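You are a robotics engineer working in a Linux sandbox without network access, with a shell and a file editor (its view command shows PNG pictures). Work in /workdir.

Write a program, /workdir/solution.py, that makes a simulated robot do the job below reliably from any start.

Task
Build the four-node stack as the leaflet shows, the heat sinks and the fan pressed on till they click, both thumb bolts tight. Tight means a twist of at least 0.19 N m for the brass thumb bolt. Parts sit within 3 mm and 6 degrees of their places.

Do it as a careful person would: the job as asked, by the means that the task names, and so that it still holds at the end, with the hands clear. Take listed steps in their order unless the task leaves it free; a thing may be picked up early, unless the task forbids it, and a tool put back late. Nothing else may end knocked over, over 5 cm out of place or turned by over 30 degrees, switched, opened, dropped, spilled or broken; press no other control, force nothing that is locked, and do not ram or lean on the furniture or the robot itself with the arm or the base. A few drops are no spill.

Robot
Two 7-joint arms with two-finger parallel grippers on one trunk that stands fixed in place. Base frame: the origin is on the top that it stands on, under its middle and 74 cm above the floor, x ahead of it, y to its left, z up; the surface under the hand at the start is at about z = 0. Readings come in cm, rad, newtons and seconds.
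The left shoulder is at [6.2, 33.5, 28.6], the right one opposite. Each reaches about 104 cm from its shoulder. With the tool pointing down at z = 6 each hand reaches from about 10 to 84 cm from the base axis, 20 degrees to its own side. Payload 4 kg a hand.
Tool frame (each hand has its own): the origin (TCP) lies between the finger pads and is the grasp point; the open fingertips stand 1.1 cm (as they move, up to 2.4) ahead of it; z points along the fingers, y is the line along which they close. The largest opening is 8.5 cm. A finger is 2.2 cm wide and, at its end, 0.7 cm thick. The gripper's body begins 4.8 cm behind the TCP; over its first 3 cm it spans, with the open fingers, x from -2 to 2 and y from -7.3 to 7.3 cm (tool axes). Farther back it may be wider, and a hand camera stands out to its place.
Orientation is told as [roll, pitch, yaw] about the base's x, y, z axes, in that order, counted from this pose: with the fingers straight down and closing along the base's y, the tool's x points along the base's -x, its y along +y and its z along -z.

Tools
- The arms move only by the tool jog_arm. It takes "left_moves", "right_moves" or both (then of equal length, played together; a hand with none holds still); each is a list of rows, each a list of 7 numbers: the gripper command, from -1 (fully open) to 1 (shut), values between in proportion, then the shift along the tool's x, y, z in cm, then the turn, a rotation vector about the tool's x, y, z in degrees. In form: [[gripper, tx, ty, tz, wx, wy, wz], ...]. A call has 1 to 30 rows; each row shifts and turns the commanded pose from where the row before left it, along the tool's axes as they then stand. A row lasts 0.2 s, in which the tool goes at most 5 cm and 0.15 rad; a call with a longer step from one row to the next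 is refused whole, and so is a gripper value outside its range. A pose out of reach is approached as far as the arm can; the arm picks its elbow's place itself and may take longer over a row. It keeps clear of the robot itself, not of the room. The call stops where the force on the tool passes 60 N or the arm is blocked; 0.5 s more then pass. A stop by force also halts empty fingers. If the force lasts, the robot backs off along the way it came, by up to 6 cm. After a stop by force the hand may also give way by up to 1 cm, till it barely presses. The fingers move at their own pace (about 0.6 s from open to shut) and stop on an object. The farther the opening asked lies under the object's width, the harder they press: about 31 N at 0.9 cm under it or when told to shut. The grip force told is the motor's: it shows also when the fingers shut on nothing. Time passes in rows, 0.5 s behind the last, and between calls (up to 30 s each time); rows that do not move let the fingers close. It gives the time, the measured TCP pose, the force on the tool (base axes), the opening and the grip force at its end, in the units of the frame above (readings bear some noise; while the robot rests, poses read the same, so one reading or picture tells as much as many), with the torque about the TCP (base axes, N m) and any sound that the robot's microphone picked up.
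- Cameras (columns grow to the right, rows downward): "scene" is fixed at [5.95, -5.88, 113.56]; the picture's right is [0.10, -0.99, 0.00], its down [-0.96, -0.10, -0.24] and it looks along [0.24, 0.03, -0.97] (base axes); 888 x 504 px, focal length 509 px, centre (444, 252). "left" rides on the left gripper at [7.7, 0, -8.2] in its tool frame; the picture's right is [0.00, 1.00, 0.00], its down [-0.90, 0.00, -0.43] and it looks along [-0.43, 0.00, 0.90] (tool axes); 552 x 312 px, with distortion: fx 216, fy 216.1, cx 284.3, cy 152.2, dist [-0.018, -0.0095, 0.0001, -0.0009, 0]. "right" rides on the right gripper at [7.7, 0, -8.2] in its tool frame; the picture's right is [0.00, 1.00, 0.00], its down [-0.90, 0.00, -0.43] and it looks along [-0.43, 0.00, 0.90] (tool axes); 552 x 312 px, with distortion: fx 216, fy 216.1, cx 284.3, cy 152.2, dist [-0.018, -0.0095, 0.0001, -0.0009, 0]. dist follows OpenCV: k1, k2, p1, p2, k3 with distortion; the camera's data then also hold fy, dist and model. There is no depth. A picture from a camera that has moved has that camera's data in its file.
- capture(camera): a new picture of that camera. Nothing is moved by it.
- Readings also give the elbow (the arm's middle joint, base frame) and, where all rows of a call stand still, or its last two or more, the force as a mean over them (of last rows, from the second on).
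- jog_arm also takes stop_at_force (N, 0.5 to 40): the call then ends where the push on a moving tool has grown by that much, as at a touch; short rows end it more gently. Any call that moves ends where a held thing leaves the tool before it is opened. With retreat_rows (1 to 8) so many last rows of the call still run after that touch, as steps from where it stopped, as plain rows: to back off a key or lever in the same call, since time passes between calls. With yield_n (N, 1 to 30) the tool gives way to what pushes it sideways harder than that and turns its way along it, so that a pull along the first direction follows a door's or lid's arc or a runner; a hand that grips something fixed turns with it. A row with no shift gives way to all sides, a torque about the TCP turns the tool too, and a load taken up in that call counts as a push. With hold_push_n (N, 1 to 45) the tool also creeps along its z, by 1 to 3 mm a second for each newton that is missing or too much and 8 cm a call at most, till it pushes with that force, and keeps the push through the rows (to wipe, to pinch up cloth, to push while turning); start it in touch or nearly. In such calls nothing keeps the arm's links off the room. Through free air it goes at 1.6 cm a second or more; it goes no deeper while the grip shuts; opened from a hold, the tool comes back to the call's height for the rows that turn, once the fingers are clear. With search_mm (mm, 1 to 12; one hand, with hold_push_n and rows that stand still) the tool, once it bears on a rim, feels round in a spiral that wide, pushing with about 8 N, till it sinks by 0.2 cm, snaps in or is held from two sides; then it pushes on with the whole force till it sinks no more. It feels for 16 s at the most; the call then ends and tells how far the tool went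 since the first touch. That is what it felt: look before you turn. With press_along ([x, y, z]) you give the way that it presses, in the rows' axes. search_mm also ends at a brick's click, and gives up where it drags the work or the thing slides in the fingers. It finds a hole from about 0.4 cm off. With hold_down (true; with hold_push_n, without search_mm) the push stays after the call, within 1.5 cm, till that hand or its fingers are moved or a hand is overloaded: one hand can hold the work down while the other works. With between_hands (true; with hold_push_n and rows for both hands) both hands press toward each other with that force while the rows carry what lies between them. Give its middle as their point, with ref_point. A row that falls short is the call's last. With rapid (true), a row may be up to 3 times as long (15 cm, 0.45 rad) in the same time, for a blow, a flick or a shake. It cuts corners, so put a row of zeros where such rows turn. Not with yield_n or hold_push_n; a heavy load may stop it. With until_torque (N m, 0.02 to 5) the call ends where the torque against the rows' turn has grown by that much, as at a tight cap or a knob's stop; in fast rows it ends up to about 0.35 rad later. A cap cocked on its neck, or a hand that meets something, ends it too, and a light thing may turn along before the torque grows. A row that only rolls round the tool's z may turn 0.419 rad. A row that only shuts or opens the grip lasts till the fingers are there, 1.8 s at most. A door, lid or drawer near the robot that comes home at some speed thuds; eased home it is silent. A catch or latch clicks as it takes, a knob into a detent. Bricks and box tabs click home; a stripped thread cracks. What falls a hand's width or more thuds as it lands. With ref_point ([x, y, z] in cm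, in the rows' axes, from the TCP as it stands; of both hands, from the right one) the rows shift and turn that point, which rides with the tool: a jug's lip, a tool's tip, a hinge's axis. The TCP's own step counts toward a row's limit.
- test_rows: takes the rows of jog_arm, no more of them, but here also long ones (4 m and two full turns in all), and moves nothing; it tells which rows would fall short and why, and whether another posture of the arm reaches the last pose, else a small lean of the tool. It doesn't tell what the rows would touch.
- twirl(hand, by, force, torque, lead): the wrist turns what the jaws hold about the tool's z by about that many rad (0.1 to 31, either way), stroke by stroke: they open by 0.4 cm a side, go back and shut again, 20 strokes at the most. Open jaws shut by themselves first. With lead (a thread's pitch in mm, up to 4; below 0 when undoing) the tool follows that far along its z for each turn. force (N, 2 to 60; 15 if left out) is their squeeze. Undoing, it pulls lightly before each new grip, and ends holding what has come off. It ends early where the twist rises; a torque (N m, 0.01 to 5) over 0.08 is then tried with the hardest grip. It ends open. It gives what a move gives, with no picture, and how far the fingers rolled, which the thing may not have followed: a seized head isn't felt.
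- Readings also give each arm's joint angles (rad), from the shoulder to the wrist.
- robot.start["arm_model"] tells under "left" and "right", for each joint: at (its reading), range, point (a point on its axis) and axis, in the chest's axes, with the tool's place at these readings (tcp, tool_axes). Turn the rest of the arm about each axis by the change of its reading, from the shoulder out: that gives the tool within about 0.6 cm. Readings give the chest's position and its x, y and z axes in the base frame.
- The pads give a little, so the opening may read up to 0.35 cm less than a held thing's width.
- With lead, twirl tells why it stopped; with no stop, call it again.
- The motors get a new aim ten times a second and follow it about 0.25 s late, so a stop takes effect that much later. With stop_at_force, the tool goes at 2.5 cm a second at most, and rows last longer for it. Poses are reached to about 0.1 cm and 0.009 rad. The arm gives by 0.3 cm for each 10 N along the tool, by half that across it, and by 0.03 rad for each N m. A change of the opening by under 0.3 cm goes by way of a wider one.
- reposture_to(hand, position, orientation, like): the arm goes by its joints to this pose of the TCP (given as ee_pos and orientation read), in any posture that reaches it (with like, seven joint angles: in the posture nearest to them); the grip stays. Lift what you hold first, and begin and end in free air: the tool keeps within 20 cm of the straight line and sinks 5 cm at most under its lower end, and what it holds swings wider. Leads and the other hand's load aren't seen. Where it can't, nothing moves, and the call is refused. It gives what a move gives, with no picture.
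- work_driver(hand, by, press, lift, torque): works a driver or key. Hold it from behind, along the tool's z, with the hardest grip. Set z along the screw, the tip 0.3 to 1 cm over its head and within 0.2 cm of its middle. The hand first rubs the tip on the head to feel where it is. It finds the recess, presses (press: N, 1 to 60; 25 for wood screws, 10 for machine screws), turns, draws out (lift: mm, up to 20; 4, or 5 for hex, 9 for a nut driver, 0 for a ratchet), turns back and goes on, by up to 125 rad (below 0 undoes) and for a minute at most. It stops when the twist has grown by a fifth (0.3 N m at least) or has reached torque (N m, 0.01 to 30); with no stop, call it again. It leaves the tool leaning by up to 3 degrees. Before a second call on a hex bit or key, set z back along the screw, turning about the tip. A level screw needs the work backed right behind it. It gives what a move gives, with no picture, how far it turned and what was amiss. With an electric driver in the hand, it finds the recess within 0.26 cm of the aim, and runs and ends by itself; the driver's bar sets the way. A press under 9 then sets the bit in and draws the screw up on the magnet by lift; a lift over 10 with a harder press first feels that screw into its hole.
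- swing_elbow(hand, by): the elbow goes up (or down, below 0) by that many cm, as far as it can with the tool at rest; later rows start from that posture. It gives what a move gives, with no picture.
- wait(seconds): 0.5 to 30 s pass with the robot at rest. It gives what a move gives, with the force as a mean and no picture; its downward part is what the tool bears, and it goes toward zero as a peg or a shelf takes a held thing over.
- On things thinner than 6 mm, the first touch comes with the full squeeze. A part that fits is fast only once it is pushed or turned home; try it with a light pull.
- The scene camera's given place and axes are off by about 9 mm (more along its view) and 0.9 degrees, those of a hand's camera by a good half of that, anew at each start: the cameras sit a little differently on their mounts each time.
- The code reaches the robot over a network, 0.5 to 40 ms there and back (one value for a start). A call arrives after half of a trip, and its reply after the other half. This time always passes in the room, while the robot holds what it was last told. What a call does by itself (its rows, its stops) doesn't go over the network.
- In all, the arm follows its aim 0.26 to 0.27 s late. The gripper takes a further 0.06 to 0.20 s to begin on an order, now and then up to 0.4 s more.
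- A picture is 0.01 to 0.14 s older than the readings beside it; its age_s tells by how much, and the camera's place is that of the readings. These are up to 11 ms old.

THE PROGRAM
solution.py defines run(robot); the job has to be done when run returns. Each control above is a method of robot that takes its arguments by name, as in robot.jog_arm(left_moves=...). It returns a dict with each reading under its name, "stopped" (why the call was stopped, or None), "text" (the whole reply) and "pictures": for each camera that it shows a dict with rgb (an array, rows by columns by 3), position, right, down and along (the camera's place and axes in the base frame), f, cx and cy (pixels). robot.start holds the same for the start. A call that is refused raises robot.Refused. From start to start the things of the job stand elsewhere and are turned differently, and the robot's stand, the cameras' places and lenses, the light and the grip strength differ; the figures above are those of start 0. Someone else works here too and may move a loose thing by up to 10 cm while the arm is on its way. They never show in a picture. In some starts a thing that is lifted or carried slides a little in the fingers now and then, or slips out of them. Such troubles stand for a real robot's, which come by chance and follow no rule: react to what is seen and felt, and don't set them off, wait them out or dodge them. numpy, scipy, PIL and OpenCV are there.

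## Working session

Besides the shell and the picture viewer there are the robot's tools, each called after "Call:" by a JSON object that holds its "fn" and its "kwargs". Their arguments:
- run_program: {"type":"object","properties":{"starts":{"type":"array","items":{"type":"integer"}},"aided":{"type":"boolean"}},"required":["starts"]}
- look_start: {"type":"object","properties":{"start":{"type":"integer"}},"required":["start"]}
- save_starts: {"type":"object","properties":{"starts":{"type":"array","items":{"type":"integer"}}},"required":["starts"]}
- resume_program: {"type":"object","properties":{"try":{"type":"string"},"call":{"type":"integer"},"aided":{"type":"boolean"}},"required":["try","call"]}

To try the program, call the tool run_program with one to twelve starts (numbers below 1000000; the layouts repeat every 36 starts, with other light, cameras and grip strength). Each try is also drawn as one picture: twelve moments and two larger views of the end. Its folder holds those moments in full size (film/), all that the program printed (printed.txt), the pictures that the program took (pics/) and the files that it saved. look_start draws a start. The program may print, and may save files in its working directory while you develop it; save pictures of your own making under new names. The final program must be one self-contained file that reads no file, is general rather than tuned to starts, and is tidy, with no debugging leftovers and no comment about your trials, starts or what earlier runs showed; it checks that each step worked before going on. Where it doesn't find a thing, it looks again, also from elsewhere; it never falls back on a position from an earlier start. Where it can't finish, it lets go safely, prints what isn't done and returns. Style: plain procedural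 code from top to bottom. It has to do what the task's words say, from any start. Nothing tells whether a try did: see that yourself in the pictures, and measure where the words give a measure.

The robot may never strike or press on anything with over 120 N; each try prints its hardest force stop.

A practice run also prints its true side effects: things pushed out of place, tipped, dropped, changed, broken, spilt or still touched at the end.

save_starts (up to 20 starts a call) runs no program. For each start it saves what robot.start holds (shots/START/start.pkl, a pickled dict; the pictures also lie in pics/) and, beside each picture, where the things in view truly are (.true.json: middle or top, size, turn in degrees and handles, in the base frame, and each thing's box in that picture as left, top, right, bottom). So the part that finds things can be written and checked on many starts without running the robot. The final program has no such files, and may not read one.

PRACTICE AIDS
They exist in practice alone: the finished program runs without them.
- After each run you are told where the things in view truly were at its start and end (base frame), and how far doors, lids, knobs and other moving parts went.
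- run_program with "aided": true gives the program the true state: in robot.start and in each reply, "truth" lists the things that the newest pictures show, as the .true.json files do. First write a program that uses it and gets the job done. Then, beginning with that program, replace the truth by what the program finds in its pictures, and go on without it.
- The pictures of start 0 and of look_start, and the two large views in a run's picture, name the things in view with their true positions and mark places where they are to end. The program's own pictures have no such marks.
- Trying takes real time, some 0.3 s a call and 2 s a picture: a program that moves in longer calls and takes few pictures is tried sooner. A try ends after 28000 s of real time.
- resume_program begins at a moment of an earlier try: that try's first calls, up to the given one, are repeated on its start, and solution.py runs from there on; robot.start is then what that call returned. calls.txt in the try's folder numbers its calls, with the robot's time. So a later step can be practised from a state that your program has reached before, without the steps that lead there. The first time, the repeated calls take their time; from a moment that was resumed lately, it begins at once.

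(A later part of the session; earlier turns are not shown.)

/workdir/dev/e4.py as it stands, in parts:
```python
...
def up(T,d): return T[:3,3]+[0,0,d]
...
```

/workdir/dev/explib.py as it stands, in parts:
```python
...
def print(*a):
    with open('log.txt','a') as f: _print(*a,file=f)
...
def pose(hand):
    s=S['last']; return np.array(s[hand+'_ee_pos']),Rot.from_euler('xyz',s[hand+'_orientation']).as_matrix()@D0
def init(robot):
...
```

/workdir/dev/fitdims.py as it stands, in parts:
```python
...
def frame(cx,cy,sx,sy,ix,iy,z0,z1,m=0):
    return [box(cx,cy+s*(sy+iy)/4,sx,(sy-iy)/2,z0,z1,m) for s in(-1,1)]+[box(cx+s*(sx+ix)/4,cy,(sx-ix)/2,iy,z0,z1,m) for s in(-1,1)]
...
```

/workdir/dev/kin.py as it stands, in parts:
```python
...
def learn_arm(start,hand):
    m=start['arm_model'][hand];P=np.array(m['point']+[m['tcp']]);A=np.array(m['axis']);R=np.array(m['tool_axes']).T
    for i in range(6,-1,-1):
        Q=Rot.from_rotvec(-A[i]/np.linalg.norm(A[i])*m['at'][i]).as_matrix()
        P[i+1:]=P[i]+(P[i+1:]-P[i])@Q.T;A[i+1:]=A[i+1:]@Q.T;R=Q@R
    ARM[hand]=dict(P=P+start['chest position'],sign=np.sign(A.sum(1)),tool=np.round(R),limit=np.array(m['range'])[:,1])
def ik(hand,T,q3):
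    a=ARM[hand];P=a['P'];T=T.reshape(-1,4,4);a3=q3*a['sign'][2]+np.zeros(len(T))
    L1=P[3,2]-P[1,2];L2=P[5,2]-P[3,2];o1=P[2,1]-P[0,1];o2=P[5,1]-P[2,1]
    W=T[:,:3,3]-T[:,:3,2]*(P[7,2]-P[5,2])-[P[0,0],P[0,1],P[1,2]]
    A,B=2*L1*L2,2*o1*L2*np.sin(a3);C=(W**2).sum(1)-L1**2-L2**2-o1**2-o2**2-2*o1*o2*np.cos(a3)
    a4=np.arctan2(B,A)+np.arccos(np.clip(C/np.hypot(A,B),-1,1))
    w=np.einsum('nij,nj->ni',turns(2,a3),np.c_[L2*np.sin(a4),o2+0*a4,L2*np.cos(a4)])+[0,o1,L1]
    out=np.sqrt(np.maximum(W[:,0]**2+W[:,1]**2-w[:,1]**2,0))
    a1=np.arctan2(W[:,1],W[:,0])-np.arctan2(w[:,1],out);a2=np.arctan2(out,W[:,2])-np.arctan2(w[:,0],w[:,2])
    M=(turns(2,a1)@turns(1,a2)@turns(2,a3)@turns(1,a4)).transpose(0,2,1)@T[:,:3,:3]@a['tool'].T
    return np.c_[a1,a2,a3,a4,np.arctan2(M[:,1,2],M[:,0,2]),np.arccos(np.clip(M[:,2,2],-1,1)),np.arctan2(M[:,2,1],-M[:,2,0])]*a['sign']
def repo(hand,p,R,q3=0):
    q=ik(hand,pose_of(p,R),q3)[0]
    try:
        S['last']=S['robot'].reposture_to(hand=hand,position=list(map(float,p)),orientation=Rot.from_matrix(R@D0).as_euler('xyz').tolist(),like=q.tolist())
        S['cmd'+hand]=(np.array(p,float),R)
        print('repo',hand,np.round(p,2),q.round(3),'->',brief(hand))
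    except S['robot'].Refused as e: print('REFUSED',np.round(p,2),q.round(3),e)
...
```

View /workdir/viz/a.jpg

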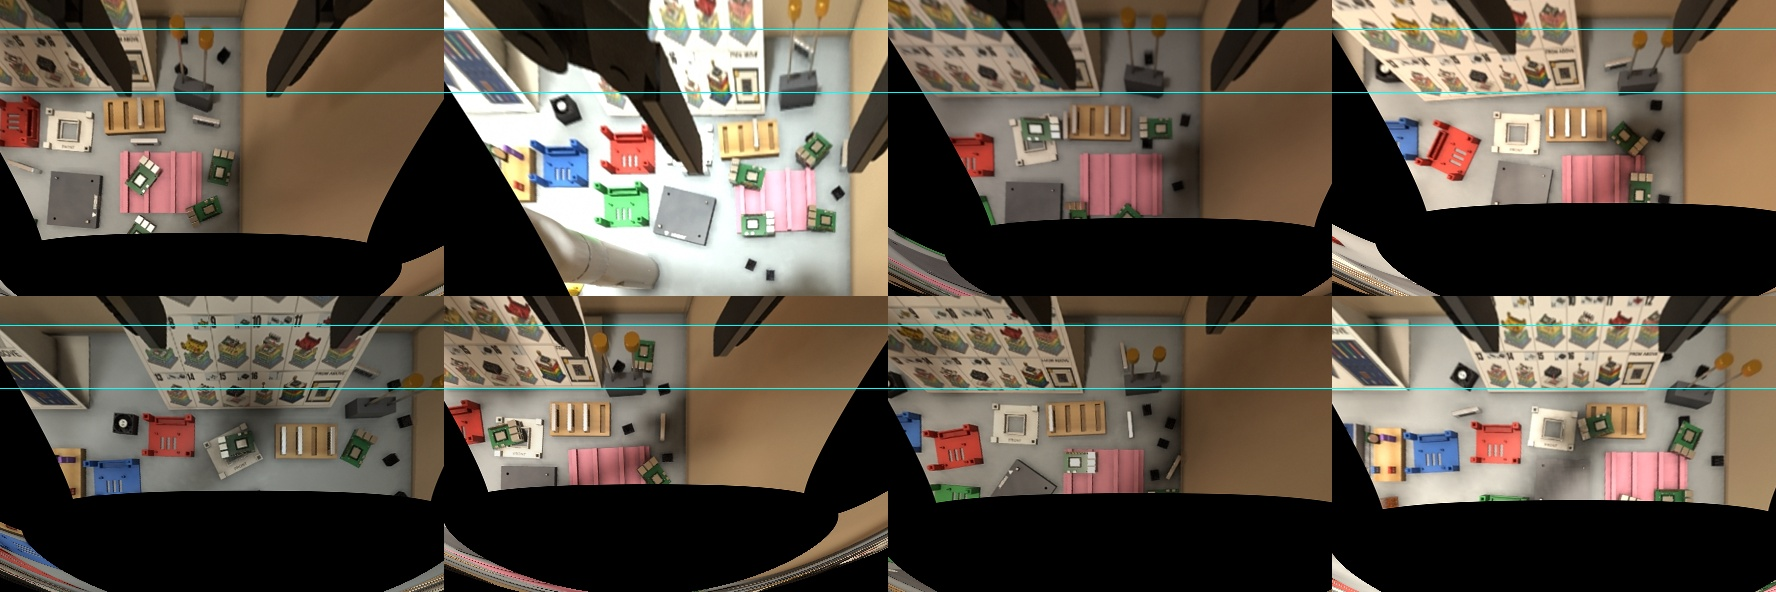

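```bash
cd /workdir && mkdir -p src && cat > src/00_head.py <<'E'
"""Builds the four-node stack: per deck a board, a drive and a heat sink, then roof, fan and bolts.

Lengths are in cm and poses are 4 x 4 matrices in the base frame. A part's own frame has x to
its right, y to its back and its origin in the middle of its underside.
"""
import cv2
import numpy as np
from scipy.optimize import least_squares
from scipy.sparse.csgraph import dijkstra
from scipy.spatial.transform import Rotation

HANDS = ("left", "right")
TOOL_DOWN = np.diag([-1.0, 1.0, -1.0])

STATE = {}    # the robot, its latest reply and where the walls are
ARMS = {}     # per hand: kinematics, commanded pose, opening, camera mount and load
MODELS = {}   # per kind of thing: its shape and what it looks like
THINGS = []   # everything that has been found on the bench
RANDOM = np.random.default_rng(0)
E
cat > src/10_geometry.py <<'E'


# ---------------------------------------------------------------- geometry

def turns(axis, angles):
    """Rotation matrices about the x (0), y (1) or z (2) axis."""
    angles = np.asarray(angles, float)
    i, j = (axis + 1) % 3, (axis + 2) % 3
    matrix = np.zeros(angles.shape + (3, 3))
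    matrix[..., axis, axis] = 1
    matrix[..., i, i] = matrix[..., j, j] = np.cos(angles)
    matrix[..., j, i] = np.sin(angles)
    matrix[..., i, j] = -np.sin(angles)
    return matrix


def pose_of(position, rotation):
    pose = np.eye(4)
    pose[:3, :3] = rotation
    pose[:3, 3] = position
    return pose


def shift(x, y, z):
    return pose_of([x, y, z], np.eye(3))


def turn(axis, degrees):
    return pose_of([0, 0, 0], turns(axis, np.radians(degrees)))


def nudge(step):
    """The pose for a shift and a rotation vector."""
    return pose_of(step[:3], Rotation.from_rotvec(step[3:]).as_matrix())


def inverse(pose):
    return np.linalg.inv(pose)


def apply(pose, points):
    return np.asarray(points, float) @ pose[:3, :3].T + pose[:3, 3]


def unit(vectors):
    return vectors / np.maximum(np.linalg.norm(vectors, axis=-1, keepdims=True), 1e-9)


def step_between(first, second):
    """Shift and rotation vector from one pose to another, in the axes of the first."""
    change = inverse(first) @ second
    return np.r_[change[:3, 3], Rotation.from_matrix(change[:3, :3]).as_rotvec()]


def distance(first, second):
    return np.linalg.norm(first[:3, 3] - second[:3, 3])


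def solids_of(boxes, pose=np.eye(4), radius=0.0):
    """Boxes (low corner, high corner) as solids: rows of centre, axes, half sizes and rounding."""
    boxes = np.array(boxes, float)
    solids = np.zeros((len(boxes), 16))
    solids[:, :3] = apply(pose, (boxes[:, :3] + boxes[:, 3:6]) / 2)
    solids[:, 3:12] = pose[:3, :3].ravel()
    solids[:, 12:15] = (boxes[:, 3:6] - boxes[:, :3]) / 2
    solids[:, 15] = radius
    return solids


def axes_of(solids):
    return solids[..., 3:12].reshape(solids.shape[:-1] + (3, 3))


def placed(solids, poses):
    """One copy of the solids for each pose."""
    poses = np.reshape(poses, (-1, 4, 4))
    copies = np.repeat(solids[None], len(poses), axis=0)
    copies[..., :3] = solids[:, :3] @ poses[:, :3, :3].transpose(0, 2, 1) + poses[:, None, :3, 3]
    copies[..., 3:12] = (poses[:, None, :3, :3] @ axes_of(solids)).reshape(len(poses), len(solids), 9)
    return copies


def extents(solids):
    return np.einsum("...ij,...j->...i", abs(axes_of(solids)), solids[..., 12:15]) + solids[..., 15:]


def gaps(first, second):
    """Lower bound of the gap within each pair of solids, by separating axes."""
    back = axes_of(first).transpose(0, 2, 1)
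    rotation = back @ axes_of(second)
    size = abs(rotation)
    offset = np.einsum("nij,nj->ni", back, second[:, :3] - first[:, :3])
    a, b = first[:, 12:15], second[:, 12:15]
    faces_a = abs(offset) - a - np.einsum("nij,nj->ni", size, b)
    faces_b = abs(np.einsum("ni,nij->nj", offset, rotation)) - b - np.einsum("ni,nij->nj", a, size)
    p, q = [1, 2, 0], [2, 0, 1]
    across = abs(offset[:, q, None] * rotation[:, p] - offset[:, p, None] * rotation[:, q])
    across -= a[:, p, None] * size[:, q] + a[:, q, None] * size[:, p]
    across -= b[:, None, p] * size[:, :, q] + b[:, None, q] * size[:, :, p]
    across = np.where(size < 0.999, across / np.sqrt(np.maximum(1 - size ** 2, 1e-3)), -99)
    gap = np.maximum(np.maximum(faces_a, faces_b).max(axis=1), across.max(axis=(1, 2)))
    return gap - first[:, 15] - second[:, 15]


def clearance(groups, obstacles, enough=3.0):
    """For each group of solids, its smallest gap to the obstacles, up to `enough`."""
    result = np.full(len(groups), float(enough))
    if not len(groups) or not len(obstacles):
        return result
    reach, size = extents(groups) + enough, extents(obstacles)
    low, high = groups[..., :3] - reach, groups[..., :3] + reach
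    near = ((obstacles[:, :3] + size > low.min(axis=(0, 1))) & (obstacles[:, :3] - size < high.max(axis=(0, 1))))
    obstacles, size = obstacles[near.all(axis=1)], size[near.all(axis=1)]
    for first in range(0, len(groups), 100):
        part = slice(first, first + 100)
        close = True
        for axis in range(3):
            close = close & (high[part, :, None, axis] > obstacles[:, axis] - size[:, axis])
            close = close & (low[part, :, None, axis] < obstacles[:, axis] + size[:, axis])
        group, solid, obstacle = np.nonzero(close)
        np.minimum.at(result, first + group, gaps(groups[first + group, solid], obstacles[obstacle]))
    return result


def ray_depths(origins, directions, solids):
    """Where each ray enters each solid, in lengths of its direction; infinite if it misses."""
    axes = axes_of(solids)
    enter, leave = -np.inf, np.inf
    for k in range(3):
        start = np.reshape(origins, (-1, 3)) @ axes[:, :, k].T - (solids[:, :3] * axes[:, :, k]).sum(axis=1)
        rate = directions @ axes[:, :, k].T + 1e-12
        half = (solids[:, 12 + k] + solids[:, 15] - 0.004) / abs(rate)
        enter, leave = np.maximum(enter, -start / rate - half), np.minimum(leave, -start / rate + half)
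    return np.where((leave > enter) & (leave > 0), enter, np.inf)


def hidden(points, eyes, solids):
    """Whether a solid stands between each point and the eye."""
    return (ray_depths(points, eyes - points, solids) < 1).any(axis=1)
E
cat > src/30_arm.py <<'E'


# ---------------------------------------------------------------- the arms

def call(name, **arguments):
    """Runs a control of the robot and keeps its readings."""
    STATE["reply"] = getattr(STATE["robot"], name)(**arguments)
    return STATE["reply"]


def reading(hand, name):
    return np.array(STATE["reply"][f"{hand}_{name}"], float)


def tool_pose(hand):
    rotation = Rotation.from_euler("xyz", reading(hand, "orientation")).as_matrix()
    return pose_of(reading(hand, "ee_pos"), rotation @ TOOL_DOWN)


def other(hand):
    return HANDS[hand == "left"]


def learn_arm(hand):
    """Turns the given arm model back to its zero posture, in which the arm points straight up."""
    start = STATE["robot"].start
    model = start["arm_model"][hand]
    points, axes = np.array(model["point"] + [model["tcp"]]), unit(np.array(model["axis"]))
    tool = np.array(model["tool_axes"]).T
    for i in range(6, -1, -1):
        back = Rotation.from_rotvec(-axes[i] * model["at"][i]).as_matrix()
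        points[i + 1:] = points[i] + (points[i + 1:] - points[i]) @ back.T
        axes[i + 1:] = axes[i + 1:] @ back.T
        tool = back @ tool
    ARMS[hand] = {"points": points + start["chest position"], "signs": np.sign(axes.sum(axis=1)),
                  "tool": np.round(tool), "limits": np.array(model["range"])[:, 1], "aim": tool_pose(hand),
                  "grip": -1.0, "load": None, "mount": np.eye(4), "offsets": []}


def link_poses(hand, joints):
    """Poses of the seven links and of the tool, for each row of joint angles."""
    arm = ARMS[hand]
    angles = np.reshape(joints, (-1, 7)) * arm["signs"]
    poses = np.tile(np.eye(4), (len(angles), 8, 1, 1))
    rotation, position = np.eye(3), arm["points"][0]
    for i in range(7):
        rotation = rotation @ turns(1 if i % 2 else 2, angles[:, i])
        poses[:, i, :3, :3], poses[:, i, :3, 3] = rotation, position
        position = position + rotation @ (arm["points"][i + 1] - arm["points"][i])
    poses[:, 7, :3, :3], poses[:, 7, :3, 3] = rotation @ arm["tool"], position
    return poses


def solve_joints(hand, poses, swing):
    """Joint angles for each tool pose with the third joint at `swing`, and whether they are usable."""
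    arm = ARMS[hand]
    points, poses = arm["points"], np.reshape(poses, (-1, 4, 4))
    upper, fore = points[3, 2] - points[1, 2], points[5, 2] - points[3, 2]
    out, back = points[2, 1] - points[0, 1], points[5, 1] - points[2, 1]
    wrist = poses[:, :3, 3] - poses[:, :3, 2] * (points[7, 2] - points[5, 2]) - [*points[0, :2], points[1, 2]]
    third = np.full(len(poses), float(swing))
    a, b = 2 * upper * fore, 2 * out * fore * np.sin(swing)
    rest = (wrist ** 2).sum(axis=1) - upper ** 2 - fore ** 2 - out ** 2 - back ** 2 - 2 * out * back * np.cos(swing)
    fourth = np.arctan2(b, a) + np.arccos(np.clip(rest / np.hypot(a, b), -1, 1))
    local = np.c_[fore * np.sin(fourth), back + 0 * fourth, fore * np.cos(fourth)] @ turns(2, swing).T + [0, out, upper]
    ahead = np.sqrt(np.maximum(wrist[:, 0] ** 2 + wrist[:, 1] ** 2 - local[:, 1] ** 2, 0))
    first = np.arctan2(wrist[:, 1], wrist[:, 0]) - np.arctan2(local[:, 1], ahead)
    second = np.arctan2(ahead, wrist[:, 2]) - np.arctan2(local[:, 0], local[:, 2])
    forearm = turns(2, first) @ turns(1, second) @ turns(2, third) @ turns(1, fourth)
    bend = forearm.transpose(0, 2, 1) @ poses[:, :3, :3] @ arm["tool"].T
    side = np.where(abs(np.arctan2(bend[:, 1, 2], bend[:, 0, 2])) < 2.3, 1, -1)
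    joints = np.c_[first, second, third, fourth, np.arctan2(side * bend[:, 1, 2], side * bend[:, 0, 2]),
                   side * np.arccos(np.clip(bend[:, 2, 2], -1, 1)),
                   np.arctan2(side * bend[:, 2, 1], -side * bend[:, 2, 0])] * arm["signs"]
    usable = (abs(joints) < arm["limits"] - [0.3, 0.2, 0.2, 0.05, 0.2, 0.06, 0.15]).all(axis=1)
    return joints, usable & (fourth > 0.35) & (ahead > 8) & (abs(joints[:, 5]) > 0.2)


def finger_reach(opening):
    """How far the fingertips stand ahead of the TCP at this opening."""
    return np.sqrt(5.75 ** 2 - (opening / 2 - 0.55) ** 2) - 3.32


def finger_solids(narrow, wide):
    """The room that the two fingers take between two openings, in the tool frame."""
    tip = max(finger_reach(narrow), finger_reach(wide))
    boxes = [[-1.1, narrow / 2, tip - 1.4, 1.1, wide / 2 + 0.8, tip],
             [-1.1, narrow / 2, tip - 3.7, 1.1, wide / 2 + 1.05, tip - 1.4]]
    return np.vstack([solids_of(boxes), solids_of(boxes, turn(2, 180))])


def hand_solids(opening):
    """The gripper without its fingers, with cameras and wrist, in the tool frame."""
    tip, side = finger_reach(opening), opening / 2
    wide = max(side + 3.1, 6.7)
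    links = [[-2, side - 0.1, tip - 5.4, 2, side + 1.6, tip - 3.6], [-1.4, side, tip - 5.9, 1.4, side + 3.1, tip - 4.4]]
    body = [[-2, -4, -10.3, 2, 4, -4.8], [-2, -wide, -9.3, 2, wide, -5.2], [-2, -side - 4, -5.5, 2, side + 4, tip - 5.9],
            [-5.8, -2, -12, -3, 2, -8.3], [6.4, -2.1, -11.5, 10, 2.1, -8.0], [3, -1, -12.6, 7, 1, -10.2],
            [3, -4.6, -17, 7.7, 4.6, -13.6]]
    return np.vstack([solids_of(links), solids_of(links, turn(2, 180)), solids_of(body),
                      solids_of([[0, 0, -31, 0, 0, -12.5]], radius=3.9)])


def link_solids(poses):
    """Upper arm, elbow, forearm and wrist as capsules, for each set of link poses."""
    capsules = ((2, [0, 0, -12, 0, 0, 21], 5.5), (3, [0, -3, 0, 0, 3, 0], 4.8),
                (4, [0, 0, -21, 0, 0, 6], 4.8), (5, [0, -2.5, 0, 0, 2.5, 0], 3.9))
    return np.hstack([placed(solids_of([box], radius=radius), poses[:, link]) for link, box, radius in capsules])


def robot_solids(hand, with_other=True):
    """What this arm has to avoid of the robot: the columns, the mast and the other arm."""
    solids = [solids_of([[-10, -4.5, 0, 5, 4.5, 13]]), solids_of([[-9, 0, 0, -1, 0, 100]], radius=2.5)]
    for arm in ARMS.values():
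        x, y, top = *arm["points"][0, :2], arm["points"][1, 2]
        solids += [solids_of([[x, y, 0, x, y, top]], radius=4.8), solids_of([[x, y, top - 4, x, y, top]], radius=7)]
    if with_other:
        poses = link_poses(other(hand), reading(other(hand), "joint angles"))
        tool = np.vstack([hand_solids(8.5), finger_solids(0, 8.5)])
        solids += [link_solids(poses)[0], placed(tool, poses[:, 7])[0]]
    solids = np.vstack(solids)
    solids[:, 15] += 1.0
    return solids


def wall_solids():
    return solids_of([[-60, STATE["side wall"] - 30, -9, 120, STATE["side wall"], 150],
                      [STATE["back wall"], -150, -9, STATE["back wall"] + 30, 150, 150]])


def thing_solids(things, shape="hull"):
    return np.vstack([np.zeros((0, 16))] + [placed(MODELS[t["kind"]][shape], t["pose"])[0] for t in things])


def standing(*apart):
    """The things that no hand holds, apart from those named."""
    apart += tuple(arm["load"] for arm in ARMS.values())
    return [thing for thing in THINGS if not any(thing is one for one in apart)]


def travel_clearance(hand, joints, with_other=True):
    """The free space around the arm, its hand and its load, for each row of joint angles."""
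    load, opening = ARMS[hand]["load"], float(reading(hand, "opening"))
    tool = [hand_solids(opening), finger_solids(opening, opening)]
    if load:
        tool.append(placed(MODELS[load["kind"]]["hull"], load["in hand"])[0])
    poses = link_poses(hand, joints)
    links = link_solids(poses)
    links[..., 15] += 0.5
    room = np.vstack([wall_solids(), solids_of([[-9, -150, -9, 120, 150, 0]]), thing_solids(standing()),
                      robot_solids(hand, with_other)])
    return clearance(np.hstack([links, placed(np.vstack(tool), poses[:, 7])]), room)


def postures(hand, *lines):
    """For lists of tool poses, postures that reach all of a line with the links clear, and which exist."""
    room = np.vstack([wall_solids(), robot_solids(hand, False),
                      thing_solids([thing for thing in THINGS if "leaflet" in thing["kind"]])])
    lines = np.reshape(lines, (len(lines), -1, 4, 4))
    best, found = np.zeros(lines.shape[:2] + (7,)), np.zeros(lines.shape[1], bool)
    for swing in (0, 0.3, -0.3, 0.6, -0.6):
        wanted = np.flatnonzero(~found)
        joints, usable = map(np.array, zip(*[solve_joints(hand, poses[wanted], swing) for poses in lines]))
        good = usable.all(axis=0) & (abs(joints - joints[0]).max(axis=(0, 2)) < 0.9)
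        for row in joints:
            good[good] = clearance(link_solids(link_poses(hand, row[good])), room) > 1.2
        best[:, wanted[good]] = joints[:, good]
        found[wanted[good]] = True
    return best, found


def sweep(hand, start, end):
    """Postures along a move by the joints, about 2 cm apart at the hand."""
    ends = link_poses(hand, [start, end])[:, 7]
    count = 3 + int(distance(*ends) / 2 + abs(end - start).max() * 7)
    return np.linspace(start, end, count)


def find_route(hand, start, goal, spare):
    """The shortest clear chain of joint moves through raised and `spare` random postures, or None."""
    ends = link_poses(hand, [start, goal])[:, 7]
    nodes = [start, goal]
    for joints, pose in zip((start, goal), ends):
        raised = [shift(0, 0, rise) @ pose for rise in (3, 7, 12, 18, 26)]
        raised += [pose @ shift(0, 0, -back) for back in (6, 14)]
        for _ in range(spare):
            away = shift(*RANDOM.uniform([-18, -18, 0], [12, 18, 28]))
            raised.append(away @ pose @ nudge(np.r_[0, 0, 0, RANDOM.normal(0, [0.2, 0.2, 0.7])]))
        found, usable = solve_joints(hand, raised, joints[2] * ARMS[hand]["signs"][2])
        nodes += list(found[usable])
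    nodes += [np.r_[node[:6], roll] for node in nodes[:16] for roll in (start[6], goal[6])]
    nodes = np.array(nodes)
    free = travel_clearance(hand, nodes)
    keep = np.r_[True, True, free[2:] > min(1.5, free[:2].min())]
    nodes, free = nodes[keep], np.minimum(free[keep] - 0.25, 1.8)
    change = abs(nodes[:, None] - nodes)
    cost = change.max(axis=2) + 0.3 * change[..., :6].sum(axis=2) + 0.3
    checked = set()
    for _ in range(60 + 10 * spare):
        before = dijkstra(cost, indices=0, return_predecessors=True)[1]
        if before[1] < 0:
            break
        route = [1]
        while route[0]:
            route.insert(0, before[route[0]])
        for a, b in zip(route, route[1:]):
            if (a, b) not in checked:
                checked.add((a, b))
                path = sweep(hand, nodes[a], nodes[b])
                steps = np.arange(len(path))
                needed = np.minimum(np.minimum(free[a] + 0.1 * steps, free[b] + 0.1 * steps[::-1]), 1.8)
                if (travel_clearance(hand, path) < needed).any():
                    cost[a, b] = cost[b, a] = np.inf
                    break
        else:
            return nodes[route]
    return None


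def reposture(hand, start, end):
    """One move by the joints, in halves where the tool would stray far from a straight line."""
    path = link_poses(hand, sweep(hand, start, end))[:, 7]
    points = path[:, :3, 3]
    bulge = np.linalg.norm(points - np.linspace(points[0], points[-1], len(points)), axis=1).max()
    if bulge > 10 or points[:, 2].min() < points[[0, -1], 2].min() - 3:
        return reposture(hand, start, (start + end) / 2) and reposture(hand, (start + end) / 2, end)
    orientation = Rotation.from_matrix(path[-1, :3, :3] @ TOOL_DOWN).as_euler("xyz")
    try:
        reply = call("reposture_to", hand=hand, position=points[-1].tolist(), orientation=orientation.tolist(),
                     like=end.tolist())
    except STATE["robot"].Refused:
        return False
    arrived = not reply["stopped"] and distance(tool_pose(hand), path[-1]) < 1
    ARMS[hand]["aim"] = path[-1] if arrived else tool_pose(hand)
    return arrived


def follow_route(hand, goal):
    """Moves the arm to a posture around everything known; tells whether it got there."""
    for spare in (0, 12, 40):
        start = reading(hand, "joint angles")
        if abs(goal - start).max() < 0.01:
            return True
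        route = find_route(hand, start, goal, spare)
        if route is not None and all(reposture(hand, a, b) for a, b in zip(route, route[1:])):
            return True
        if load_lost(hand):
            break
    return False


def park(hand):
    """Folds an arm up above its own column, turned away from the work as far as the wall allows."""
    if tool_pose(hand)[2, 3] > 48:
        return
    outward = 1 if hand == "left" else -1
    roll = reading(hand, "joint angles")[6]
    options = np.array([[outward * bearing * ARMS[hand]["signs"][0], -0.25, 0, 1.35, 0, 1.75, last]
                        for last in (roll, 0) for bearing in (0.3, 0, -0.2)])
    follow_route(hand, options[np.argmax(travel_clearance(hand, options))])


def travel(hand, goal):
    park(other(hand))
    return follow_route(hand, goal)


def jog(hand, rows, **options):
    rows = [[ARMS[hand]["grip"], *map(float, row)] for row in rows]
    return call("jog_arm", **{f"{hand}_moves": rows}, **options)


def move_line(hand, goal, pace=2.0, **options):
    """Moves the tool straight to a pose, `pace` cm a row; tells whether it went all the way."""
    arm = ARMS[hand]
    start, step = arm["aim"], step_between(arm["aim"], goal)
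    count = int(np.clip(np.ceil(max(np.linalg.norm(step[:3]) / pace, np.linalg.norm(step[3:]) / 0.08)), 1, 30))
    rows = [np.r_[Rotation.from_rotvec(-step[3:] * i / count).apply(step[:3]), np.degrees(step[3:])] / count
            for i in range(count)]
    reply = jog(hand, rows, **options)
    short = bool(reply["stopped"]) or "out of reach" in reply["text"]
    done = step_between(start, tool_pose(hand))[:3] @ step[:3] / max(step[:3] @ step[:3], 1e-9)
    arm["aim"] = start @ nudge(step * np.clip(done, 0, 1)) if short else goal
    return not short


def set_opening(hand, opening):
    ARMS[hand]["grip"] = float(np.clip(1 - opening / 4.25, -1, 1))
    jog(hand, np.zeros((1, 6)))
    return float(reading(hand, "opening"))


def load_lost(hand):
    """Whether the fingers have closed past the thing that they should hold."""
    load = ARMS[hand]["load"]
    return bool(load) and reading(hand, "opening") < load["width"] - 0.45
E
cat > src/40_camera.py <<'E'


# ---------------------------------------------------------------- pictures

def make_view(hand, picture):
    """A hand camera's picture with its geometry and the pixels that the robot does not cover."""
    given = pose_of(picture["position"], Rotation.from_matrix(
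        np.array([picture["right"], picture["down"], picture["along"]]).T).as_matrix())
    offsets = ARMS[hand]["offsets"]
    offsets.append(step_between(given, tool_pose(hand)))
    view = {"hand": hand, "rgb": np.array(picture["rgb"], np.uint8), "given": given,
            "tool": given @ nudge(np.mean(offsets, axis=0)), "opening": float(reading(hand, "opening")),
            "focal": np.array([picture["f"], picture.get("fy", picture["f"])]),
            "centre": np.array([picture["cx"], picture["cy"]]) - 0.5,
            "lens": np.array(picture.get("dist", np.zeros(5)), float), "robot": robot_solids(hand)}
    return view


def camera_pose(view):
    return view["given"] @ ARMS[view["hand"]]["mount"]


def to_pixels(view, local):
    """Pixels of points given in the camera's frame; far outside the picture for those it can't see."""
    depth = np.maximum(local[..., 2], 1e-3)
    x, y = local[..., 0] / depth, local[..., 1] / depth
    k1, k2, p1, p2, k3 = view["lens"]
    square = np.minimum(x * x + y * y, 2.6)
    scale = 1 + square * (k1 + square * (k2 + square * k3)) + 2 * np.clip(p1 * y + p2 * x, -0.01, 0.01)
    return np.stack([x * scale + p2 * square, y * scale + p1 * square], axis=-1) * view["focal"] + view["centre"]


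def project(view, points):
    return to_pixels(view, apply(inverse(camera_pose(view)), points))


def to_rays(view, pixels):
    """Directions of pixels in the camera's frame."""
    flat = ((np.reshape(pixels, (-1, 2)) - view["centre"]) / view["focal"]).reshape(-1, 1, 2)
    return unit(np.c_[cv2.undistortPoints(flat, np.eye(3), view["lens"])[:, 0], np.ones(len(flat))])


def sample(image, pixels, method=cv2.INTER_LINEAR):
    """The image's values at a table of pixels; zero outside of it."""
    return cv2.remap(image, np.clip(pixels, -9, 9999).astype(np.float32), None, method)


def open_pixels(view):
    """1 where the picture shows the bench and not the gripper, an arm or a leaflet."""
    if "open" not in view:
        height, width = view["rgb"].shape[:2]
        grid = np.dstack(np.meshgrid(np.arange(1, width, 3), np.arange(1, height, 3)))
        camera = camera_pose(view)
        gripper = np.vstack([finger_solids(view["opening"], view["opening"]), hand_solids(view["opening"])[:7]])
        robot = view["robot"].copy()
        robot[:, 15] = np.maximum(robot[:, 15] - 1.8, 0)
        solids = np.vstack([placed(gripper, view["tool"])[0], robot])
        rays = to_rays(view, grid) @ camera[:3, :3].T
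        covered = np.isfinite(ray_depths(camera[:3, 3], rays, solids)).any(axis=1)
        for thing in THINGS:
            if "leaflet" in thing["kind"]:
                depth = ray_depths(camera[:3, 3], rays, thing_solids([thing])).min(axis=1)
                covered |= np.isfinite(depth) & (camera[2, 3] + np.minimum(depth, 999) * rays[:, 2] > 2.5)
        mask = cv2.resize((~covered).reshape(grid.shape[:2]).astype(np.uint8), (width, height),
                          interpolation=cv2.INTER_NEAREST)
        view["open"] = cv2.erode(mask, np.ones((5, 5)), borderType=cv2.BORDER_CONSTANT, borderValue=0)
    return view["open"]


def take_view(hand):
    """Lets the arm settle and takes a picture."""
    call("wait", seconds=0.5)
    return make_view(hand, STATE["robot"].capture(camera=hand)["pictures"][hand])


def look_at(hand, point, ranges, unlike=(), slant=0.35):
    """Takes a picture of a point from one of the given ranges, from another side than the views named."""
    camera = inverse(nudge(np.mean(ARMS[hand]["offsets"], axis=0)))
    poses, cost = [], []
    for rank, reach in enumerate(ranges):
        spot = apply(camera, unit(np.array([0, -0.2, 1])) * reach)
        for yaw in range(0, 360, 20):
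            for pitch, roll in ((0, 0), (18, 0), (-15, 0), (0, 18), (0, -18), (35, 0), (-30, 0), (15, 32), (15, -32)):
                rotation = (turn(2, yaw) @ turn(1, pitch) @ turn(0, roll))[:3, :3] @ TOOL_DOWN
                poses.append(pose_of(point - rotation @ spot, rotation))
                cost.append(0.5 * rank + 0.01 * np.hypot(pitch, roll))
    poses = np.array(poses)
    joints, found = postures(hand, poses)
    joints, cameras, cost = joints[0, found], poses[found] @ camera, np.array(cost)[found]
    sights = unit(cameras[:, :3, 3] - point)
    cost += 3 * abs(np.arccos(sights[:, 2]) - slant) + 0.6 * abs(joints - reading(hand, "joint angles")).max(axis=1)
    for view in unlike:
        earlier = camera_pose(view)
        cost += 8 * np.maximum(0.55 - np.linalg.norm(sights - unit(earlier[:3, 3] - point), axis=1), 0)
        cost += 1.2 * np.maximum(cameras[:, :3, 0] @ earlier[:3, 0], 0)
    screens = np.vstack([thing_solids(standing()), robot_solids(hand, False)])
    screens = screens[screens[:, 2] + extents(screens)[:, 2] > point[2] + 3]
    for corner in ([2, 0, 1], [-2, 0, 1], [0, 2, 1], [0, -2, 1]):
        cost += hidden(np.tile(point + corner, (len(cost), 1)), cameras[:, :3, 3], screens)
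    order = np.argsort(cost)
    for first in range(0, len(order), 40):
        batch = joints[order[first:first + 40]]
        for goal in batch[travel_clearance(hand, batch, False) > 1.8][:2]:
            if travel(hand, goal):
                return take_view(hand)
            if load_lost(hand):
                return None
    return None


def wall_foot(views, axis, lines, along):
    """Of lines across the bench, listed from the wall inward, the one where the wall's warm colour ends."""
    points = np.zeros((len(lines), len(along), 3))
    points[..., axis], points[..., 1 - axis] = lines[:, None], along
    falls, weights = np.zeros(len(lines) - 8), np.zeros(len(lines) - 8)
    for view in views:
        pixels = project(view, points)
        colour = sample(view["rgb"].astype(np.float32), pixels)
        warmth = (colour[..., 0] - colour[..., 2]) / (colour.sum(axis=2) + 20)
        seen = sample(open_pixels(view), pixels, cv2.INTER_NEAREST) > 0
        seen = seen[:-8] & seen[8:]
        falls += (np.clip(warmth[:-8] - warmth[8:], -0.12, 0.12) * seen).sum(axis=1)
        weights += seen.sum(axis=1)
    fall = np.convolve(falls / (weights + 0.2 * len(along)), np.hanning(11) / 5, "same")
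    first = np.argmax(fall > 0.6 * fall.max())
    return lines[4 + first + np.argmax(fall[first:first + 10])]


def find_walls(views):
    """The bench stands in a corner: finds the wall to its right and the one behind it."""
    side = wall_foot(views, 1, np.arange(-115, ARMS["right"]["points"][0, 1] - 5, 0.25), np.arange(10, 65, 0.5))
    STATE["side wall"] = side
    STATE["back wall"] = wall_foot(views, 0, np.arange(95, 60, -0.25), side + np.arange(1, 18, 0.25))


def survey(spots):
    """Pictures of the given spots of the bench, each from two sides, by the arm that stands better to it."""
    views = []
    for hand in HANDS[::-1]:
        mine = [np.array([x, y, 0.0]) for x, y, hands in spots if hand in hands]
        first = [look_at(hand, spot, (31, 37, 44)) for spot in mine]
        second = [look_at(hand, spot, (31, 37, 44), [view] if view else [])
                  for spot, view in zip(mine[::-1], first[::-1])]
        views += [view for view in first + second if view]
    return views


def bench_spots():
    """Spots that cover the work place, with the hands that look at each."""
    spots = ((60, 12, "right"), (40, 14, "right"), (17, 16, "right"), (36, 38, "right"),
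             (22, 48, "left"), (18, 68, "left"), (40, 66, "left"), (57, 74, "left"))
    return [(x, STATE["side wall"] + y, hand) for x, y, hand in spots]
E
cat > dev/trace.py <<'E'


# ---- development tracing
import pickle as _pk, time as _tm, traceback as _tb
_T0=_tm.time(); _N={'calls':0,'view':0}
def LOG(*a):
    with open('log.txt','a') as f:
        with np.printoptions(precision=2,suppress=True,linewidth=250): print(f"[{_N['calls']} {STATE.get('reply',{}).get('time_s',0):.0f}s r{_tm.time()-_T0:.0f} c{_tm.process_time():.0f}]",*a,file=f)
class _Spy:
    def __init__(s,r): s.r=r; s.start=r.start; s.Refused=r.Refused
    def __getattr__(s,n):
        def f(**k):
            try: r=getattr(s.r,n)(**k)
            except s.Refused as e: LOG('REFUSED',n,str(e)[:200],k.get('position'),k.get('like')); raise
            _N['calls']+=1
            if n not in('capture','wait','test_rows'):
                h=k.get('hand') or ('left' if 'left_moves' in k else 'right')
                ex=[l[:230] for l in r['text'].split('\n') if not l.startswith(('left_','right_','time_s','chest','left joints','right joints'))]
                ex=['TOUCH' if 'as much as was asked' in e else e for e in ex]
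                dq=f" dq={abs(np.array(k['like'])-r[h+'_joint angles']).max():.2f}" if 'like' in k else ''
                LOG('  .',n[:5],h[0],np.array(r[h+'_ee_pos']),np.degrees(r[h+'_orientation']).round(1),'F',np.array(r[h+'_ft_force']),'o',r[h+'_opening'],dq,{a:b for a,b in k.items() if a not in('hand','position','orientation','like','left_moves','right_moves')} or '',*ex)
            return r
        return f
_mv=make_view
def make_view(hand,picture):
    v=_mv(hand,picture); v['id']=_N['view']; _N['view']+=1
    _pk.dump({'view':v,'arms':ARMS,'things':THINGS,'state':{k:(x if k!='reply' else {a:b for a,b in x.items() if a!='pictures'}) for k,x in STATE.items() if k not in('robot','views')},'calls':_N['calls']},open(f"v{v['id']:03d}.pkl",'wb'))
    LOG('  view',v['id'],hand); return v
_run=run
def run(robot):
    try: _run(_Spy(robot))
    except Exception: LOG('CRASH',_tb.format_exc()); raise
    finally: LOG('END')
E
cat > dev/e5.py <<'E'


def run(robot):
    STATE.update(robot=robot, reply=robot.start)
    for hand in HANDS:
        learn_arm(hand)
    views=[make_view(h,robot.start['pictures'][h]) for h in HANDS]
    find_walls(views)
    MODELS['leaflet']={'hull':solids_of([[53,STATE['side wall']+20,0,80,100,14],[58,STATE['side wall']+20,0,80,100,28],[45,STATE['side wall'],0,80,STATE['side wall']+20,17]])}
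    THINGS.append({'kind':'leaflet','pose':np.eye(4)})
    LOG(STATE['side wall'],STATE['back wall'])
    survey(bench_spots())
E
cat > dev/lib.py <<'E'
import glob,pickle,json,sys,time,os
for _f in sorted(glob.glob('/workdir/src/*.py')): exec(compile(open(_f).read(),_f,'exec'))
np.set_printoptions(precision=2,suppress=True,linewidth=220)
def LOG(*a): pass
class Fake: pass
def start_of(s):
    r=Fake();r.start=pickle.load(open(f'/workdir/shots/{s}/start.pkl','rb'));STATE.clear();THINGS.clear();STATE.update(robot=r,reply=r.start)
    for h in HANDS: learn_arm(h)
    return [make_view(h,r.start['pictures'][h]) for h in HANDS]
def truth(s):
    T={}
    for c in ['scene','left','right']:
        for t in json.load(open(f'/workdir/shots/{s%36}/pics/000_{c}.true.json'))['things']: T[(t['name'],tuple(t['centre']))]=t
    return list(T.values())
def rundir(r): return glob.glob(f'/workdir/runs/{int(r):03d}_*')[0]
def loadv(r,i,state=True):
    d=pickle.load(open(f'{rundir(r)}/v{i:03d}.pkl','rb'))
    if state:
        ARMS.clear();ARMS.update(d['arms']);THINGS[:]=d['things'];STATE.clear();STATE.update(d['state'])
    return d['view']
def nviews(r): return len(glob.glob(rundir(r)+'/v*.pkl'))
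def save(n,im): cv2.imwrite('/workdir/viz/'+n,im[...,::-1] if im.ndim==3 else im)
def tile(ims,n):
    ims=list(ims)
    while len(ims)%n: ims.append(ims[0]*0)
    return np.vstack([np.hstack(ims[i:i+n]) for i in range(0,len(ims),n)])
E
python3 -c "
exec(open('dev/lib.py').read())
for s in range(36):
    V=start_of(s);find_walls(V);T=truth(s)
    print(s,STATE['side wall'],STATE['back wall'],min(t['centre'][1] for t in T),max(t['centre'][0] for t in T),end=' | ')
"
```

```text
0 -44.5 75.75 -39.3 68.5 | 1 -45.25 74.25 -40.5 64.1 | 2 -89.5 74.5 -87.2 64.7 | 3 -44.25 73.75 -40.8 66.1 | 4 -44.75 77.0 -39.3 64.9 | 5 -45.0 74.0 -41.2 46.8 | 6 -49.25 74.75 -47.7 65.0 | 7 -45.0 75.0 -41.9 63.0 | 8 -44.5 74.0 -38.5 50.0 | 9 -64.5 75.75 -58.5 46.4 | 10 -74.5 71.0 -69.5 47.6 | 11 -44.75 75.5 -39.9 65.7 | 12 -59.75 69.5 -53.2 61.3 | 13 -54.25 74.75 -49.8 63.9 | 14 -74.75 75.0 -67.8 61.7 | 15 -84.0 69.25 -81.3 53.2 | 16 -54.5 74.5 -49.6 52.1 | 17 -64.5 75.25 -59.5 66.2 | 18 -64.75 74.75 -61.1 60.8 | 19 -91.25 86.0 -86.4 59.1 | 20 -45.25 75.25 -38.5 63.3 | 21 -65.25 69.5 -62.7 63.8 | 22 -64.75 74.0 -59.6 68.3 | 23 -43.75 75.5 -39.8 66.2 | 24 -59.25 74.75 -57.1 62.7 | 25 -59.25 74.5 -54.6 64.2 | 26 -50.0 74.25 -43.2 69.6 | 27 -59.75 74.25 -57.0 64.2 | 28 -59.5 75.0 -55.2 63.0 | 29 -49.75 73.0 -45.3 61.1 | 30 -43.75 74.25 -40.8 68.3 | 31 -44.25 74.0 -40.7 54.6 | 32 -44.75 74.75 -40.6 67.9 | 33 -86.0 85.75 -73.3 63.6 | 34 -64.5 74.25 -59.4 57.9 | 35 -65.0 75.5 -59.1 66.7 | 
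```

```bash
cd /workdir && ls && ls src dev runs && wc -l src/* dev/*.py
```

```text
dev
pics
runs
shots
solution.py
src
start0
viz
dev:
ba.py
e1.py
e2.py
e3.py
e4.py
e5.py
explib.py
fitdims.py
geo.py
kin.py
lib.py
meas.py
summ.py
summ2.py
trace.py

runs:
002_start1
004_start0
005_start0
006_start0
007_start0

src:
00_head.py
10_geometry.py
30_arm.py
40_camera.py
   19 src/00_head.py
  139 src/10_geometry.py
  296 src/30_arm.py
  152 src/40_camera.py
   56 dev/ba.py
   17 dev/e1.py
   41 dev/e2.py
   34 dev/e3.py
   38 dev/e4.py
   12 dev/e5.py
   50 dev/explib.py
   96 dev/fitdims.py
   29 dev/geo.py
   40 dev/kin.py
   26 dev/lib.py
   17 dev/meas.py
   12 dev/summ.py
   13 dev/summ2.py
   33 dev/trace.py
 1120 total
```

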